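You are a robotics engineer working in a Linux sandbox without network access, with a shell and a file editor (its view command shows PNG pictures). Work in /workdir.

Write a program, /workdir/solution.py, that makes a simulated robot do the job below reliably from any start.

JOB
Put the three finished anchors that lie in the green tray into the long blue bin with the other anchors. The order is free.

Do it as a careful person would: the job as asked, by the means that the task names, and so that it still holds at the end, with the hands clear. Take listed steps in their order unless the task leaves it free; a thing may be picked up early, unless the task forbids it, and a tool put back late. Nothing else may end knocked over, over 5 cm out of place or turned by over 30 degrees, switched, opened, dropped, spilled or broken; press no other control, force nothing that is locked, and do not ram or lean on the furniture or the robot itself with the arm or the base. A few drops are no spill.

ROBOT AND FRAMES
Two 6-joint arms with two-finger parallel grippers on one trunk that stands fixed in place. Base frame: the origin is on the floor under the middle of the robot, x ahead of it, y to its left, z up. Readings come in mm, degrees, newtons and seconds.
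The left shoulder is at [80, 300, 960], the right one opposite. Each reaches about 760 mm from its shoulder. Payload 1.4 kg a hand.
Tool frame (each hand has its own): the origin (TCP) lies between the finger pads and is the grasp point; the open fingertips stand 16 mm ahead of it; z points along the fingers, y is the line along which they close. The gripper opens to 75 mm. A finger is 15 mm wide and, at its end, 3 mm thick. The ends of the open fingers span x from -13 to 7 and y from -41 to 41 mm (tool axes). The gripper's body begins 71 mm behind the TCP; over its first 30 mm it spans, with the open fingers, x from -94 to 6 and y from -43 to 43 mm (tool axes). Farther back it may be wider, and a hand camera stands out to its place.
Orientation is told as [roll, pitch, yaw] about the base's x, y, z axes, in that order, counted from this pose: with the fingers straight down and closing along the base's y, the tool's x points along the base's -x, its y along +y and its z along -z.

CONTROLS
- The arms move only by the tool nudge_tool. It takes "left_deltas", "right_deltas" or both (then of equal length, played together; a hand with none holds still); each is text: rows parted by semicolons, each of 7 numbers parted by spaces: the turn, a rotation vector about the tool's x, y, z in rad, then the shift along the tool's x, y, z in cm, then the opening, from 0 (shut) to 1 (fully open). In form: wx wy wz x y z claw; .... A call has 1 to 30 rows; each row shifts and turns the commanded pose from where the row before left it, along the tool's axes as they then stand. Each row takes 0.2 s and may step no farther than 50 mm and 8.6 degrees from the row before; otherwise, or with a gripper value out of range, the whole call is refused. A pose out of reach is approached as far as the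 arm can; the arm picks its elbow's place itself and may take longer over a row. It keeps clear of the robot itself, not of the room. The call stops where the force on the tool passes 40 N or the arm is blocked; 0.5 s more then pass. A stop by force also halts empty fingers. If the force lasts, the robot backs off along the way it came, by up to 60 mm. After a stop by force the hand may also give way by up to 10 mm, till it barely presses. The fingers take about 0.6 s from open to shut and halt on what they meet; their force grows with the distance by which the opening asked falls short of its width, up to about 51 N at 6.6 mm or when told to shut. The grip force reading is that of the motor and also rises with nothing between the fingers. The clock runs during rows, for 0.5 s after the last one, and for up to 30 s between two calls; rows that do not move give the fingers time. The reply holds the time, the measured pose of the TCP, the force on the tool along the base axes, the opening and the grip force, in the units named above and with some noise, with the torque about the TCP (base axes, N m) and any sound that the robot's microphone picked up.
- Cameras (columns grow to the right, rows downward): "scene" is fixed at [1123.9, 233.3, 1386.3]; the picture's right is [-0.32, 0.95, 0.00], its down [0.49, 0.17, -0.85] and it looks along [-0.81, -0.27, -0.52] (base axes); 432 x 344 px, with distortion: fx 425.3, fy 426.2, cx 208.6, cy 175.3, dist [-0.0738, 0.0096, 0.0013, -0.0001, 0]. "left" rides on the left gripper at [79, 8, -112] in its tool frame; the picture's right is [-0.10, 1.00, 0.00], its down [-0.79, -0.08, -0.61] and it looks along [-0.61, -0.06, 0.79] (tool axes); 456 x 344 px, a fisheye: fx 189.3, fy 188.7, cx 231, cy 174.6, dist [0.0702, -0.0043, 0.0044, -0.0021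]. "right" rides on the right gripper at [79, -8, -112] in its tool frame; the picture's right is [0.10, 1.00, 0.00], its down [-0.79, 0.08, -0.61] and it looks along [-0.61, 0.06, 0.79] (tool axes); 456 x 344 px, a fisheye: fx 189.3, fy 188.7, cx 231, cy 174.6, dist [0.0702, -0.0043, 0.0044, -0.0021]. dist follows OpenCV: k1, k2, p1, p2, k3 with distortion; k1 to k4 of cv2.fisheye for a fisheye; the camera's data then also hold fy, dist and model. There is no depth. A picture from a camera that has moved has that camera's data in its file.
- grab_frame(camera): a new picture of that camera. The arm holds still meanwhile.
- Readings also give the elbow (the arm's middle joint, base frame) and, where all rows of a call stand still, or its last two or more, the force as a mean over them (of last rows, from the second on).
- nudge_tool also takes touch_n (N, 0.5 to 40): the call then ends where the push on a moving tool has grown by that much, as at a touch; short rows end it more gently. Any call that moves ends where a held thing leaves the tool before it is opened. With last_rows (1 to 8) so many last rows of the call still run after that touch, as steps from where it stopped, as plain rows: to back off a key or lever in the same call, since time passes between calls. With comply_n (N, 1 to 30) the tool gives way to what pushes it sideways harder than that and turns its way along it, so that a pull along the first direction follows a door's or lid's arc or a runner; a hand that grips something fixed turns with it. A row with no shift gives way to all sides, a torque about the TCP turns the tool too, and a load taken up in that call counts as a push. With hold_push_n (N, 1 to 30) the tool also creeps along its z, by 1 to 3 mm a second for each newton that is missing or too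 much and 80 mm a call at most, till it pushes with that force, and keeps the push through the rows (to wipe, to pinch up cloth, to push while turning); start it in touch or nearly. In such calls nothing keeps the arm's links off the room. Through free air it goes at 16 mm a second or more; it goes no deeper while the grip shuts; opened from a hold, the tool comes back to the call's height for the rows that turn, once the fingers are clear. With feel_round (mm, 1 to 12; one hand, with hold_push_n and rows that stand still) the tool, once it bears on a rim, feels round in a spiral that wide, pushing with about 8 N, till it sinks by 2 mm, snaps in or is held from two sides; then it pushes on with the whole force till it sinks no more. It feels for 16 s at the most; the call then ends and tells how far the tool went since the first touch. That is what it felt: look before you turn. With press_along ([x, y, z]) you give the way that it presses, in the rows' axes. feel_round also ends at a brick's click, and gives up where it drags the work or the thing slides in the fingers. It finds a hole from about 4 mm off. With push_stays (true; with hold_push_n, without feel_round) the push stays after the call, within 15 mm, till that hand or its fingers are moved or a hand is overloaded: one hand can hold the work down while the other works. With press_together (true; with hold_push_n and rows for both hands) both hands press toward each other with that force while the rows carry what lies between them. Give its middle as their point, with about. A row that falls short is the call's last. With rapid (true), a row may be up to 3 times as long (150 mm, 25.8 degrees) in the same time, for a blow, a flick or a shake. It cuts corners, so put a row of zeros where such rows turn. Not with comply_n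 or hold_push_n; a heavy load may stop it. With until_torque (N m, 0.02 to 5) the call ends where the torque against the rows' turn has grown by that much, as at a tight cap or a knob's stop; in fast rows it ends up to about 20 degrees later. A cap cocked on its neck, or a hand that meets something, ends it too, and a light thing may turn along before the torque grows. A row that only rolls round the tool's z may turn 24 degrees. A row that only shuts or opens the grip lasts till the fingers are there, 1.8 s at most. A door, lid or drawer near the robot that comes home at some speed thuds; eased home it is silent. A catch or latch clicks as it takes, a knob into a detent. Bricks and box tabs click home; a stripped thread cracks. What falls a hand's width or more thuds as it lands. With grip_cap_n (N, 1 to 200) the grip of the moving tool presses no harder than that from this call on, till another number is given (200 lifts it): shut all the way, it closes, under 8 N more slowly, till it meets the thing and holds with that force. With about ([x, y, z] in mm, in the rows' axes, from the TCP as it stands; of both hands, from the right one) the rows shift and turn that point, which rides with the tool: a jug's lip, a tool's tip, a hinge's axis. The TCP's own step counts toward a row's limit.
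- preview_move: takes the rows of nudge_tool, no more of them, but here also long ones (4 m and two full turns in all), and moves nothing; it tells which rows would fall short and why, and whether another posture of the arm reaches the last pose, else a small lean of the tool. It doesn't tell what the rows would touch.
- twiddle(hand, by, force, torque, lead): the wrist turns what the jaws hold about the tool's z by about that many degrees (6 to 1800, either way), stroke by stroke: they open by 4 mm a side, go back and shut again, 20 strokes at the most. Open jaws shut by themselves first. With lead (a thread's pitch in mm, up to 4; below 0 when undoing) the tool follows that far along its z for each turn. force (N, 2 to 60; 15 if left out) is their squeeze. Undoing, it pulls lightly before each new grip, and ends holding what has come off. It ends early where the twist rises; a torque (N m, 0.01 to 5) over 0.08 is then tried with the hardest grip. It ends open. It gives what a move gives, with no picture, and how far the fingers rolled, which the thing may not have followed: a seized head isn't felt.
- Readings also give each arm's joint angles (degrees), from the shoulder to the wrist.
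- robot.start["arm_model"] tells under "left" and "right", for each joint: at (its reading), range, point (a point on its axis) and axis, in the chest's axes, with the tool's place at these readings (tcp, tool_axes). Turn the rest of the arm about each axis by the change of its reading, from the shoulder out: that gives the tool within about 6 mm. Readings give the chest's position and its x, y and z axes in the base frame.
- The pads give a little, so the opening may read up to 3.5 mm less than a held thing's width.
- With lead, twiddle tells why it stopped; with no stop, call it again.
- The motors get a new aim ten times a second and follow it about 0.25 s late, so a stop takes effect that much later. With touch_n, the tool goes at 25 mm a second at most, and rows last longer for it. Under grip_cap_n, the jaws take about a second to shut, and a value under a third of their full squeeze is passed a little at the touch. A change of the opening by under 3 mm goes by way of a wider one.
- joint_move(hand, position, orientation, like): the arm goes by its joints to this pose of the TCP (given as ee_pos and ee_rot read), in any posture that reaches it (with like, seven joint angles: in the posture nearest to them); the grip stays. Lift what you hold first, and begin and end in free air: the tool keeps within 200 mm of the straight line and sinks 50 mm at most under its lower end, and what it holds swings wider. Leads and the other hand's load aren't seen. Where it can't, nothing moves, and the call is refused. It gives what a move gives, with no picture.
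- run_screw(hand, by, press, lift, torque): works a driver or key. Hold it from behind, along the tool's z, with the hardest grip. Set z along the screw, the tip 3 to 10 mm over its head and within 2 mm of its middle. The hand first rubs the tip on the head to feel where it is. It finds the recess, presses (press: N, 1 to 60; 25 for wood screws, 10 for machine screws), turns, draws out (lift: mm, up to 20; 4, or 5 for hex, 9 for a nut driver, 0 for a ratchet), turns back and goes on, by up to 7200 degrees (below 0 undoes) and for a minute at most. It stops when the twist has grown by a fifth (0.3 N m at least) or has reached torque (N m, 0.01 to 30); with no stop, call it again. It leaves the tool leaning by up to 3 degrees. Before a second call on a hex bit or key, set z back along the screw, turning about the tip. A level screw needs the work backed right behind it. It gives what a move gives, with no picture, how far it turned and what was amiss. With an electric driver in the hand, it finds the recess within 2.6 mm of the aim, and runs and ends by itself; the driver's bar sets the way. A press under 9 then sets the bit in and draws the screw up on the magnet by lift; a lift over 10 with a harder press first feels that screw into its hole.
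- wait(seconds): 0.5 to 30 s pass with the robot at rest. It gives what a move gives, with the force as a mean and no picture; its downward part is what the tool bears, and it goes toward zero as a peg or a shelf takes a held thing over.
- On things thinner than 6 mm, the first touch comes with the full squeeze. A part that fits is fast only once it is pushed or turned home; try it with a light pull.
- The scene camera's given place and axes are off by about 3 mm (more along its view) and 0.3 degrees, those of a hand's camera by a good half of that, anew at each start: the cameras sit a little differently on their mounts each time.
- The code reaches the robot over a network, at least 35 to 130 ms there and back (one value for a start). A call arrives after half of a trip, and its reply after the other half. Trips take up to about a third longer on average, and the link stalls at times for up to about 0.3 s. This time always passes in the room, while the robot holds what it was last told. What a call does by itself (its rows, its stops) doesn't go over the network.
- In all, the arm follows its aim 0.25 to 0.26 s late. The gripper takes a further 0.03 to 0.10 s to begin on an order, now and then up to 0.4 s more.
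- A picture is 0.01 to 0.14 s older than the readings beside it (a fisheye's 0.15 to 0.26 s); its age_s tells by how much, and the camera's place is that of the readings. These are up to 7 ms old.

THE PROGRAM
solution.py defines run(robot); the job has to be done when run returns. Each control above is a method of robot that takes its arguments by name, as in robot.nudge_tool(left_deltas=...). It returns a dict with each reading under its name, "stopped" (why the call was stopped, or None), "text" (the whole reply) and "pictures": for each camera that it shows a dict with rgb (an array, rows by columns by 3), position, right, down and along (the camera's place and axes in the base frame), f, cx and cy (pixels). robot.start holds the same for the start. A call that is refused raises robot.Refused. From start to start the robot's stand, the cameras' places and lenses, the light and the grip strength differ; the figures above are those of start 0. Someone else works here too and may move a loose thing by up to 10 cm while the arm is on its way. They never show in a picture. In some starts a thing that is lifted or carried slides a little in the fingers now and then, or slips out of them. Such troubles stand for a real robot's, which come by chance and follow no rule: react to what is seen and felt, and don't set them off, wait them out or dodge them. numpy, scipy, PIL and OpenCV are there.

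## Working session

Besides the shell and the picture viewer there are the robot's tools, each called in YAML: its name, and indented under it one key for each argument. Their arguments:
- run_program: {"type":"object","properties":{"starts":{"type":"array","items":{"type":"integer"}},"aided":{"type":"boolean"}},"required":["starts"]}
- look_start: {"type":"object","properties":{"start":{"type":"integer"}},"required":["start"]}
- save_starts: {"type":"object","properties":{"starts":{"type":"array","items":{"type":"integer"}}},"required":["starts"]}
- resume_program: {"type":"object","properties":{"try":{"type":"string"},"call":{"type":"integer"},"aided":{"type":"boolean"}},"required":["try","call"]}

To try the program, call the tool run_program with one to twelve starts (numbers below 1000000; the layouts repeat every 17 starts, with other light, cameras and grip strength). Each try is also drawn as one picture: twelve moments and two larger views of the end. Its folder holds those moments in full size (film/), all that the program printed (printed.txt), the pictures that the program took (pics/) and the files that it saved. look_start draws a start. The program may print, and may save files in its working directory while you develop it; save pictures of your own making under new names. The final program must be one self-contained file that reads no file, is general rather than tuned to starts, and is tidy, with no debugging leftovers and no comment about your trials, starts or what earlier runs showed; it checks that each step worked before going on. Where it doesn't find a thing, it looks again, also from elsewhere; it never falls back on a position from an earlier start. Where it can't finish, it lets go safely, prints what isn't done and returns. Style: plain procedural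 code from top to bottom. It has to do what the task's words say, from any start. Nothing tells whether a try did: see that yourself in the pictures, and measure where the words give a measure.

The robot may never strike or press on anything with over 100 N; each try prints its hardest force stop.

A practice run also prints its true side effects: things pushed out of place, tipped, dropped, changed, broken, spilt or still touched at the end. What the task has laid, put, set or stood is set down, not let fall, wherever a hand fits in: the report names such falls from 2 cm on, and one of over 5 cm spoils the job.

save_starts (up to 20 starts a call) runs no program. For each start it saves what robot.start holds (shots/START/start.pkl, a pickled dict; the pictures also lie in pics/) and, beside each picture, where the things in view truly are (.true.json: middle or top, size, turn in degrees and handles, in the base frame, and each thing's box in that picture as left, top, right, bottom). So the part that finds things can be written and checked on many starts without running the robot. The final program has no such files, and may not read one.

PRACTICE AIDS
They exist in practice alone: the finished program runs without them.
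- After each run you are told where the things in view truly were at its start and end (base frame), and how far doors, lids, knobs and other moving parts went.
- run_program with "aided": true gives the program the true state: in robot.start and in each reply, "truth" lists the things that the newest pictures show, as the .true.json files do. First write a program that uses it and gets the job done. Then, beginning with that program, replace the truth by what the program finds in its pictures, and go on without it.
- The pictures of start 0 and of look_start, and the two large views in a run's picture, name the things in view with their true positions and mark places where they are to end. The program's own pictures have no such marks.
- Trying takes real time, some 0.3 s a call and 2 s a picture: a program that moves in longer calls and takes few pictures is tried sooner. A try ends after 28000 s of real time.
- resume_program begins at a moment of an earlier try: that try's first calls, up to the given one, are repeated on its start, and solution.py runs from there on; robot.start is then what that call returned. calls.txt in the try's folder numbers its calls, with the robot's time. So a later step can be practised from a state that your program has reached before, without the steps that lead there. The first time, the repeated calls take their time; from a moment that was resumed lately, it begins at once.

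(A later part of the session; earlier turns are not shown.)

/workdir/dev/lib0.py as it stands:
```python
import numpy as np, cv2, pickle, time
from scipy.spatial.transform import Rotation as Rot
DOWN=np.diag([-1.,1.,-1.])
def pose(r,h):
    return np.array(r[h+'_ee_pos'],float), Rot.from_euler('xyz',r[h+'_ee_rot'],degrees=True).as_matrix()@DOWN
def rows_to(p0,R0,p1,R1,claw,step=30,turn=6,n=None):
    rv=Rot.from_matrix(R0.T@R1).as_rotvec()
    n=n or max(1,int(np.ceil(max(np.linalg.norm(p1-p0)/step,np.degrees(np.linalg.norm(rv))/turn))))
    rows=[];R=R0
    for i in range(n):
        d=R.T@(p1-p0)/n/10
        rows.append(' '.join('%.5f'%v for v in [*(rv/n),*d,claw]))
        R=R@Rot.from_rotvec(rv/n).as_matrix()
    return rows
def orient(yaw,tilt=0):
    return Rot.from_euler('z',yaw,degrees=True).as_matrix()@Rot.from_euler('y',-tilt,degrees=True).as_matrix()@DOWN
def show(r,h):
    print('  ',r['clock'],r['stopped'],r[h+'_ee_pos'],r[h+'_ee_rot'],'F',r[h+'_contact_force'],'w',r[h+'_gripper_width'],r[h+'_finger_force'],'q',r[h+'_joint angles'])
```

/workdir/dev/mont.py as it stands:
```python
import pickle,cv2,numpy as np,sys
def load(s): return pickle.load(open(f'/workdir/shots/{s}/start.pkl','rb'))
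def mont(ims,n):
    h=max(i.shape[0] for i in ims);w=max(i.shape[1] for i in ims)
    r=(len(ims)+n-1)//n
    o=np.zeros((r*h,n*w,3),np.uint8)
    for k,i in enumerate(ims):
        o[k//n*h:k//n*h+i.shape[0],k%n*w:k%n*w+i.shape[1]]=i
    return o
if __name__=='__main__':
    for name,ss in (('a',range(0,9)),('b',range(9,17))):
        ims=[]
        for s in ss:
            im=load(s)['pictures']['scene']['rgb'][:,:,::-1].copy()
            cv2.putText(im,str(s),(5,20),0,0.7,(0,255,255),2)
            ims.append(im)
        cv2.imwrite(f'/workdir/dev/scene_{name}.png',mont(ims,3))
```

run_program:
  starts: [0]

```text
start 0: the program ran to its end; ended at 47 s after 31 calls; force stops 0; side effects: none; picture: runs/004_start0/film.png
truly, at the start (base frame, mm): finished anchor middle [477.0, 232.0, 763.0], turned -134.0 degrees; finished anchor middle [517.0, 191.0, 763.0], turned 45.0 degrees; finished anchor middle [554.0, 143.0, 763.0], turned 98.0 degrees; finished anchor middle [479.0, -193.0, 791.0], turned 95.0 degrees; finished anchor middle [518.0, -210.0, 793.0], turned 6.0 degrees; finished anchor middle [433.0, -151.0, 781.0], turned 136.0 degrees; finished anchor middle [553.0, -263.0, 798.0], turned -146.0 degrees; finished anchor middle [528.0, -192.0, 806.0], turned -134.0 degrees; finished anchor middle [452.0, -138.0, 791.0], turned 1.0 degrees; finished anchor middle [563.0, -234.0, 809.0], turned 52.0 degrees; blue fabric bin middle [539.0, -191.0, 806.0], turned -135.0 degrees; finished anchor middle [564.0, -231.0, 788.0], turned -133.0 degrees; green checking tray middle [516.0, 191.0, 758.0], turned -135.0 degrees; finished anchor middle [514.0, -144.0, 806.0], turned 52.0 degrees; finished anchor middle [606.0, -288.0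, 786.0], turned 115.0 degrees; finished anchor middle [489.0, -106.0, 805.0], turned 72.0 degrees
truly, at the end (base frame, mm): finished anchor middle [477.0, 232.0, 763.0], turned -134.0 degrees; finished anchor middle [517.0, 191.0, 763.0], turned 45.0 degrees; finished anchor middle [554.0, 143.0, 763.0], turned 98.0 degrees; finished anchor middle [479.0, -193.0, 791.0], turned 95.0 degrees; finished anchor middle [489.0, -106.0, 805.0], turned 72.0 degrees; finished anchor middle [518.0, -210.0, 793.0], turned 6.0 degrees; finished anchor middle [433.0, -151.0, 781.0], turned 136.0 degrees; finished anchor middle [553.0, -263.0, 798.0], turned -146.0 degrees; finished anchor middle [528.0, -192.0, 806.0], turned -134.0 degrees; finished anchor middle [452.0, -138.0, 791.0], turned 1.0 degrees; finished anchor middle [563.0, -234.0, 809.0], turned 52.0 degrees; blue fabric bin middle [539.0, -191.0, 806.0], turned -135.0 degrees; finished anchor middle [564.0, -231.0, 788.0], turned -133.0 degrees; finished anchor middle [514.0, -144.0, 806.0], turned 52.0 degrees; green checking tray middle [516.0, 191.0, 758.0], turned -135.0 degrees; washer middle [605.0, 4.0, 751.0], turned -103.0 degrees
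08, 0.01]
step 13.5  [429.1, 30.1, 777.1] [-0.1, -0.3, -19.8] F [1.1, -0.4, 1.4] T [-0.02, 0.03, 0.01]
step 14.7  [429.1, 29.8, 774.6] [-0.1, -0.2, -19.8] F [-1.4, 1.0, 0.7] T [0.02, 0.01, 0.02]
step 15.9  [430.0, 29.6, 772.6] [-0.1, -0.3, -19.8] F [0.4, 0.7, 0.6] T [-0.01, 0.05, 0.07]
step 17.2  [429.8, 29.6, 768.9] [-0.1, -0.2, -19.8] F [-0.8, 0.6, 1.9] T [-0.03, -0.01, -0.01]
step 18.4  [429.9, 29.4, 768.7] [-0.1, -0.3, -19.8] F [0.8, -1.8, 2.0] T [0.01, 0.03, 0.02]
step 19.6  [430.0, 29.7, 768.4] [-0.1, -0.3, -19.8] F [-2.0, 1.8, 3.7] T [-0.03, -0.06, 0.02]
step 20.8  [430.2, 29.8, 768.4] [-0.1, -0.3, -19.8] F [1.6, -1.6, 4.8] T [0.03, 0.03, 0.02]
go 21.8  [425.6, 32.1, 787.3] [0.4, 1.6, -20.3] F [-3.6, 3.2, -2.1] T [-0.04, -0.06, -0.03]
push1 24.0  [429.6, 30.3, 782.6] [0.1, 0.5, -20.2] F [2.8, -1.0, 0.3] T [0.0, 0.07, 0.02]
push1 26.2  [430.6, 29.4, 772.0] [0.0, 0.1, -20.2] F [-0.2, 0.3, 1.0] T [-0.01, 0.03, 0.01]
push1 28.5  [431.2, 29.2, 768.4] [0.0, -0.1, -20.2] F [1.7, -2.4, 3.7] T [0.0, -0.01, 0.03]
clock: 28.5|left_ee_pos: [431.2, 29.2, 768.4]|left_ee_rot: [0.0, -0.1, -20.2]|left_contact_force: [1.7, -2.4, 3.7]|left_mean force: [-0.45, 0.08, 3.34]|left_ft_torque: [0.0, -0.01, 0.03]|left_gripper_
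go 29.5  [423.2, 35.5, 783.7] [0.6, 2.4, -20.1] F [4.9, -3.4, -2.8] T [-0.05, 0.02, -0.01]
push3 31.7  [428.4, 31.5, 776.2] [0.1, 0.4, -20.1] F [-3.6, 2.1, 0.6] T [0.02, 0.01, 0.01]
push3 33.9  [430.1, 30.4, 768.2] [0.0, -0.1, -20.1] F [-3.6, 2.2, 5.4] T [0.01, -0.05, 0.01]
push3 36.1  [430.1, 30.3, 768.1] [0.0, -0.1, -20.1] F [-0.9, -0.7, 6.0] T [0.01, -0.06, 0.01]
clock: 36.1|left_ee_pos: [430.1, 30.3, 768.1]|left_ee_rot: [0.0, -0.1, -20.1]|left_contact_force: [-0.9, -0.7, 6.0]|left_mean force: [-0.95, 0.62, 5.47]|left_ft_torque: [0.01, -0.06, 0.01]|left_grippe
go 37.2  [421.4, 37.0, 780.0] [0.6, 2.4, -19.9] F [-5.8, 3.9, -1.5] T [0.01, -0.03, -0.05]
touch8 38.3 stopped in row 2 (left hand):  [423.4, 34.4, 782.8] [0.5, 1.8, -20.1] F [5.3, -5.1, -0.7] T [-0.03, 0.04, -0.04]
go 39.1  [425.0, 35.2, 796.3] [0.4, 1.9, -20.0] F [-1.2, 0.6, -2.4] T [-0.03, -0.05, 0.04]
touch14 41.5 stopped in row 9 (left hand):  [434.3, 27.5, 774.4] [0.1, 0.6, -20.1] F [3.3, -2.4, 0.2] T [-0.02, -0.05, 0.0]
go 42.5  [429.5, 30.2, 806.8] [0.0, 0.1, -20.0] F [10.2, -8.1, -1.3] T [0.0, 0.09, 0.02]
plain 45.6  [431.7, 27.5, 774.5] [-0.3, -0.9, -20.0] F [0.8, -0.3, 1.3] T [0.0, 0.04, -0.02]
go 47.0  [427.7, 33.7, 869.7] [0.2, 1.0, -19.9] F [-5.6, 2.8, -2.4] T [-0.05, 0.0, -0.03]
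```

```bash
cd /workdir/runs/; cat $(ls -d 0* | tail -1)/printed.txt
```

```text
go 2.6  [430.5, 28.6, 886.3] [-0.3, -0.4, -20.0] F [-5.1, 3.3, -0.9] T [-0.05, -0.01, 0.01]
go 3.8  [428.8, 30.4, 798.7] [-0.1, -0.2, -19.8] F [3.6, -2.9, 1.6] T [-0.02, 0.1, 0.01]
step 5.0  [429.1, 30.5, 797.9] [-0.1, -0.2, -19.8] F [-0.7, 1.6, 0.8] T [0.01, 0.04, -0.02]
step 6.2  [429.3, 30.1, 795.4] [-0.1, -0.2, -19.8] F [-1.0, 0.9, 0.7] T [0.01, 0.04, 0.02]
step 7.5  [429.8, 29.7, 791.9] [-0.1, -0.2, -19.8] F [-1.4, 1.5, 1.5] T [-0.02, 0.05, 0.01]
step 8.7  [430.4, 29.6, 788.7] [-0.1, -0.3, -19.8] F [-0.8, 0.0, 0.0] T [0.0, 0.07, 0.04]
step 9.9  [430.1, 29.8, 785.0] [-0.1, -0.3, -19.8] F [0.3, -1.3, 1.4] T [0.01, 0.08, 0.01]
step 11.1  [430.1, 29.3, 783.2] [-0.1, -0.3, -19.8] F [1.3, -1.1, 0.8] T [-0.01, 0.05, 0.0]
step 12.3  [430.4, 29.2, 781.5] [-0.1, -0.4, -19.8] F [-0.4, -0.1, 1.9] T [0.01, 0.08, 0.01]
step 13.5  [429.1, 30.1, 777.1] [-0.1, -0.3, -19.8] F [1.1, -0.4, 1.4] T [-0.02, 0.03, 0.01]
step 14.7  [429.1, 29.8, 774.6] [-0.1, -0.2, -19.8] F [-1.4, 1.0, 0.7] T [0.02, 0.01, 0.02]
step 15.9  [430.0, 29.6, 772.6] [-0.1, -0.3, -19.8] F [0.4, 0.7, 0.6] T [-0.01, 0.05, 0.07]
step 17.2  [429.8, 29.6, 768.9] [-0.1, -0.2, -19.8] F [-0.8, 0.6, 1.9] T [-0.03, -0.01, -0.01]
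step 18.4  [429.9, 29.4, 768.7] [-0.1, -0.3, -19.8] F [0.8, -1.8, 2.0] T [0.01, 0.03, 0.02]
step 19.6  [430.0, 29.7, 768.4] [-0.1, -0.3, -19.8] F [-2.0, 1.8, 3.7] T [-0.03, -0.06, 0.02]
step 20.8  [430.2, 29.8, 768.4] [-0.1, -0.3, -19.8] F [1.6, -1.6, 4.8] T [0.03, 0.03, 0.02]
go 21.8  [425.6, 32.1, 787.3] [0.4, 1.6, -20.3] F [-3.6, 3.2, -2.1] T [-0.04, -0.06, -0.03]
push1 24.0  [429.6, 30.3, 782.6] [0.1, 0.5, -20.2] F [2.8, -1.0, 0.3] T [0.0, 0.07, 0.02]
push1 26.2  [430.6, 29.4, 772.0] [0.0, 0.1, -20.2] F [-0.2, 0.3, 1.0] T [-0.01, 0.03, 0.01]
push1 28.5  [431.2, 29.2, 768.4] [0.0, -0.1, -20.2] F [1.7, -2.4, 3.7] T [0.0, -0.01, 0.03]
clock: 28.5|left_ee_pos: [431.2, 29.2, 768.4]|left_ee_rot: [0.0, -0.1, -20.2]|left_contact_force: [1.7, -2.4, 3.7]|left_mean force: [-0.45, 0.08, 3.34]|left_ft_torque: [0.0, -0.01, 0.03]|left_gripper_
go 29.5  [423.2, 35.5, 783.7] [0.6, 2.4, -20.1] F [4.9, -3.4, -2.8] T [-0.05, 0.02, -0.01]
push3 31.7  [428.4, 31.5, 776.2] [0.1, 0.4, -20.1] F [-3.6, 2.1, 0.6] T [0.02, 0.01, 0.01]
push3 33.9  [430.1, 30.4, 768.2] [0.0, -0.1, -20.1] F [-3.6, 2.2, 5.4] T [0.01, -0.05, 0.01]
push3 36.1  [430.1, 30.3, 768.1] [0.0, -0.1, -20.1] F [-0.9, -0.7, 6.0] T [0.01, -0.06, 0.01]
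clock: 36.1|left_ee_pos: [430.1, 30.3, 768.1]|left_ee_rot: [0.0, -0.1, -20.1]|left_contact_force: [-0.9, -0.7, 6.0]|left_mean force: [-0.95, 0.62, 5.47]|left_ft_torque: [0.01, -0.06, 0.01]|left_grippe
go 37.2  [421.4, 37.0, 780.0] [0.6, 2.4, -19.9] F [-5.8, 3.9, -1.5] T [0.01, -0.03, -0.05]
touch8 38.3 stopped in row 2 (left hand):  [423.4, 34.4, 782.8] [0.5, 1.8, -20.1] F [5.3, -5.1, -0.7] T [-0.03, 0.04, -0.04]
go 39.1  [425.0, 35.2, 796.3] [0.4, 1.9, -20.0] F [-1.2, 0.6, -2.4] T [-0.03, -0.05, 0.04]
touch14 41.5 stopped in row 9 (left hand):  [434.3, 27.5, 774.4] [0.1, 0.6, -20.1] F [3.3, -2.4, 0.2] T [-0.02, -0.05, 0.0]
go 42.5  [429.5, 30.2, 806.8] [0.0, 0.1, -20.0] F [10.2, -8.1, -1.3] T [0.0, 0.09, 0.02]
plain 45.6  [431.7, 27.5, 774.5] [-0.3, -0.9, -20.0] F [0.8, -0.3, 1.3] T [0.0, 0.04, -0.02]
go 47.0  [427.7, 33.7, 869.7] [0.2, 1.0, -19.9] F [-5.6, 2.8, -2.4] T [-0.05, 0.0, -0.03]
```

```bash
cd /workdir/dev; cat > kin.py <<'E'
import numpy as np
from scipy.spatial.transform import Rotation as Rot
from lib0 import *
from mont import load
def fk(m,q):
    R=np.eye(3);t=np.zeros(3);J=[]
    for a,p,q0,qi in zip(np.array(m['axis']),np.array(m['point']),m['at'],q):
        J.append((R@a,R@p+t))
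        T=Rot.from_rotvec(a*np.radians(qi-q0)).as_matrix()
        t=t+R@(p-T@p);R=R@T
    P=R@m['tcp']+t
    return P+[0,0,960],R@np.array(m['tool_axes']).T,np.array([np.r_[np.cross(a,P-p),200*a] for a,p in J]).T
def ik(m,p,R):
    q=np.array(m['at'],float)
    for i in range(40):
        P,Q,J=fk(m,q)
        e=np.r_[p-P,200*Rot.from_matrix(R@Q.T).as_rotvec()]
        if np.linalg.norm(e)<.3: return q
        d=np.degrees(J.T@np.linalg.solve(J@J.T+100*np.eye(6),e))
        q+=d*min(1,15/np.abs(d).max())
    return None
if __name__=='__main__':
    M=load(0)['arm_model']
    np.set_printoptions(suppress=True,precision=0)
    for c in ((539,-191),(503,-226),(574,-226)):
      for u in (-75,-55):
        for z in (835,890):
          o=[]
          for t in (35,40,45,50,55):
            q=ik(M['left'],np.array([c[0]+u*.707,c[1]-u*.707,z]),orient(-45,t))
            o.append(None if q is None else int(q[3]))
          print(c,u,z,o)
    print('right')
    for c in ((539,-191),(503,-226),(574,-226)):
      for u in (-70,0,60):
        for z in (835,900):
          o=[]
          for t in (0,10,20):
            q=ik(M['right'],np.array([c[0]+u*.707,c[1]-u*.707,z]),orient(-45,t))
            o.append(None if q is None else (int(q[3]),int(q[4]),int(q[6])))
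          print(c,u,z,o)
E
python3 kin.py
```

```text
(539, -191) -75 835 [43, 58, 68, 76, 84]
(539, -191) -75 890 [28, 49, 62, 72, 80]
(539, -191) -55 835 [None, 44, 58, 68, 76]
(539, -191) -55 890 [None, 31, 50, 62, 71]
(503, -226) -75 835 [41, 56, 67, 75, 83]
(503, -226) -75 890 [23, 47, 60, 70, 79]
(503, -226) -55 835 [None, 42, 56, 66, 74]
(503, -226) -55 890 [None, 27, 48, 61, 70]
(574, -226) -75 835 [None, None, 35, 51, 62]
(574, -226) -75 890 [None, None, None, 43, 56]
(574, -226) -55 835 [None, None, None, 33, 49]
(574, -226) -55 890 [None, None, None, None, 42]
right
(539, -191) -70 835 [(61, 65, 60), (70, 58, 63), (77, 51, 65)]
(539, -191) -70 900 [(48, 79, 60), (59, 71, 63), (67, 64, 65)]
(539, -191) 0 835 [(32, 79, 53), (52, 64, 56), (65, 54, 57)]
(539, -191) 0 900 [None, (35, 80, 56), (53, 67, 57)]
(539, -191) 60 835 [None, None, (46, 61, 51)]
(539, -191) 60 900 [None, None, (24, 79, 51)]
(503, -226) -70 835 [(80, 57, 57), (88, 50, 60), (94, 43, 62)]
(503, -226) -70 900 [(71, 70, 57), (79, 62, 60), (86, 56, 62)]
(503, -226) 0 835 [(62, 65, 50), (74, 54, 52), (83, 45, 54)]
(503, -226) 0 900 [(50, 79, 50), (63, 67, 52), (74, 57, 54)]
(503, -226) 60 835 [(32, 79, 45), (55, 62, 47), (70, 49, 48)]
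(503, -226) 60 900 [None, (40, 77, 47), (59, 62, 48)]
(574, -226) -70 835 [(44, 73, 55), (59, 62, 58), (69, 52, 59)]
(574, -226) -70 900 [(15, 95, 55), (45, 76, 58), (58, 66, 59)]
(574, -226) 0 835 [None, (24, 77, 51), (51, 59, 52)]
(574, -226) 0 900 [None, None, (33, 75, 52)]
(574, -226) 60 835 [None, None, None]
(574, -226) 60 900 [None, None, None]
```

```bash
cd /workdir/dev; cat lib0.py > ../solution.py; sed -n '/^def fk/,/^if __name__/p' kin.py | head -n -1 >> ../solution.py; cat >> ../solution.py <<'E'
def run(robot):
    S={'r':robot.start}; M=robot.start['arm_model']
    cmd={h:pose(robot.start,h) for h in ('left','right')}
    def sh(r,h,tag=''):
        print(tag,r['clock'],(r['stopped'] or '')[:130],r[h+'_ee_pos'],r[h+'_ee_rot'],'F',r[h+'_contact_force'],'w',r[h+'_gripper_width'],[l for l in r['text'].split('\n') if 'sound' in l or 'hear' in l])
    def go(h,p,R,claw=1,step=30,extra=0,tag='go',**k):
        p0,R0=cmd[h]
        p=p0 if p is None else np.array(p,float); R=R0 if R is None else R
        rows=rows_to(p0,R0,p,R,claw,step=step,turn=7.5)+['0 0 0 0 0 0 %f'%claw]*extra
        for i in range(0,len(rows),30):
            r=robot.nudge_tool(**{h+'_deltas':';'.join(rows[i:i+30])},**k)
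            if r['stopped']: break
        S['r']=r
        cmd[h]=pose(r,h) if r['stopped'] else (p,R)
        if tag or r['stopped']: sh(r,h,tag)
        return r
    def feel(h,claw,n,step=3):
        zs=[pose(S['r'],h)[0][2]]
        for i in range(n):
            r=go(h,cmd[h][0]-[0,0,step],None,claw,tag='')
            zs.append(pose(r,h)[0][2])
            if len(zs)>3 and zs[-3]-zs[-1]<1.5: break
        print('feel',np.round(zs,1).tolist(),'cmd',cmd[h][0][2],r[h+'_contact_force'])
    def things(c):
        return robot.grab_frame(camera=c)['truth']
    def near(T,p,name='finished anchor'):
        L=[t for t in T if t['name']==name and 'centre' in t]
        t=min(L,key=lambda t:np.linalg.norm(np.array(t['centre'])-p)); return np.array(t['centre']),t
    T0=robot.start['truth']
    A=sorted([t['centre'] for t in T0 if t['name']=='finished anchor' and t['centre'][1]>0],key=lambda c:-c[1])
    off=np.array(A[0])-[477,232,763]; B=np.array([539,-191,0])+off
    go('right',[330,-400,930],orient(0,0))
    h='left'
    for a,yaw,v in zip(A,(-45,45,8),(0,-22,22)):
        a=np.array(a); R=orient(yaw,25)
        go(h,a+[0,0,60],R,.6)
        for k in range(3):
            b,t=near(things(h),a)
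            if np.linalg.norm(b-a)<3: break
            print('MOVED',a,t); a=b; go(h,a+[0,0,60],R,.6)
        go(h,a+[0,0,18],R,.6)
        b,t=near(things(h),a)
        if np.linalg.norm(b-a)>3:
            print('MOVED late',a,t); a=b; go(h,cmd[h][0]+[0,0,30],R,.6);go(h,a+[0,0,50],R,.6);go(h,a+[0,0,18],R,.6)
        feel(h,.6,12)
        go(h,None,None,0,tag='shut')
        def held(tag):
            p,Q=pose(S['r'],h); b,t=near(things(h),p); print('   held',tag,((b-p)@Q).round(),t['centre'],t['tilt'])
        go(h,a+[0,0,50],None,0);held('lift')
        d=B+np.array([.707,-.707,0])*-70+np.array([.707,.707,0])*v
        tilt=[t for t in (35,40,45,50,55) if (q:=ik(M[h],d+[0,0,890],orient(-45,t))) is not None and q[3]>25][0]
        R2=orient(-45,tilt)
        go(h,d+[-85,85,900],R2,0);held('up')
        go(h,d+[0,0,890],R2,0);held('over')
        if S['r'][h+'_gripper_width']<5:
            print('LOST'); things('scene');break
        go(h,d+[0,0,860],R2,0)
        feel(h,0,18);held('down')
        go(h,None,None,.35,tag='open')
        go(h,d+[-20,20,900],R2,.35);held('left')
        go(h,d+[-85,85,900],R2,.6)
        go(h,[450,150,880],orient(-20,25),.6)
    go(h,[400,300,885],orient(0,0),1)
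E
```

```text
(no output)
```

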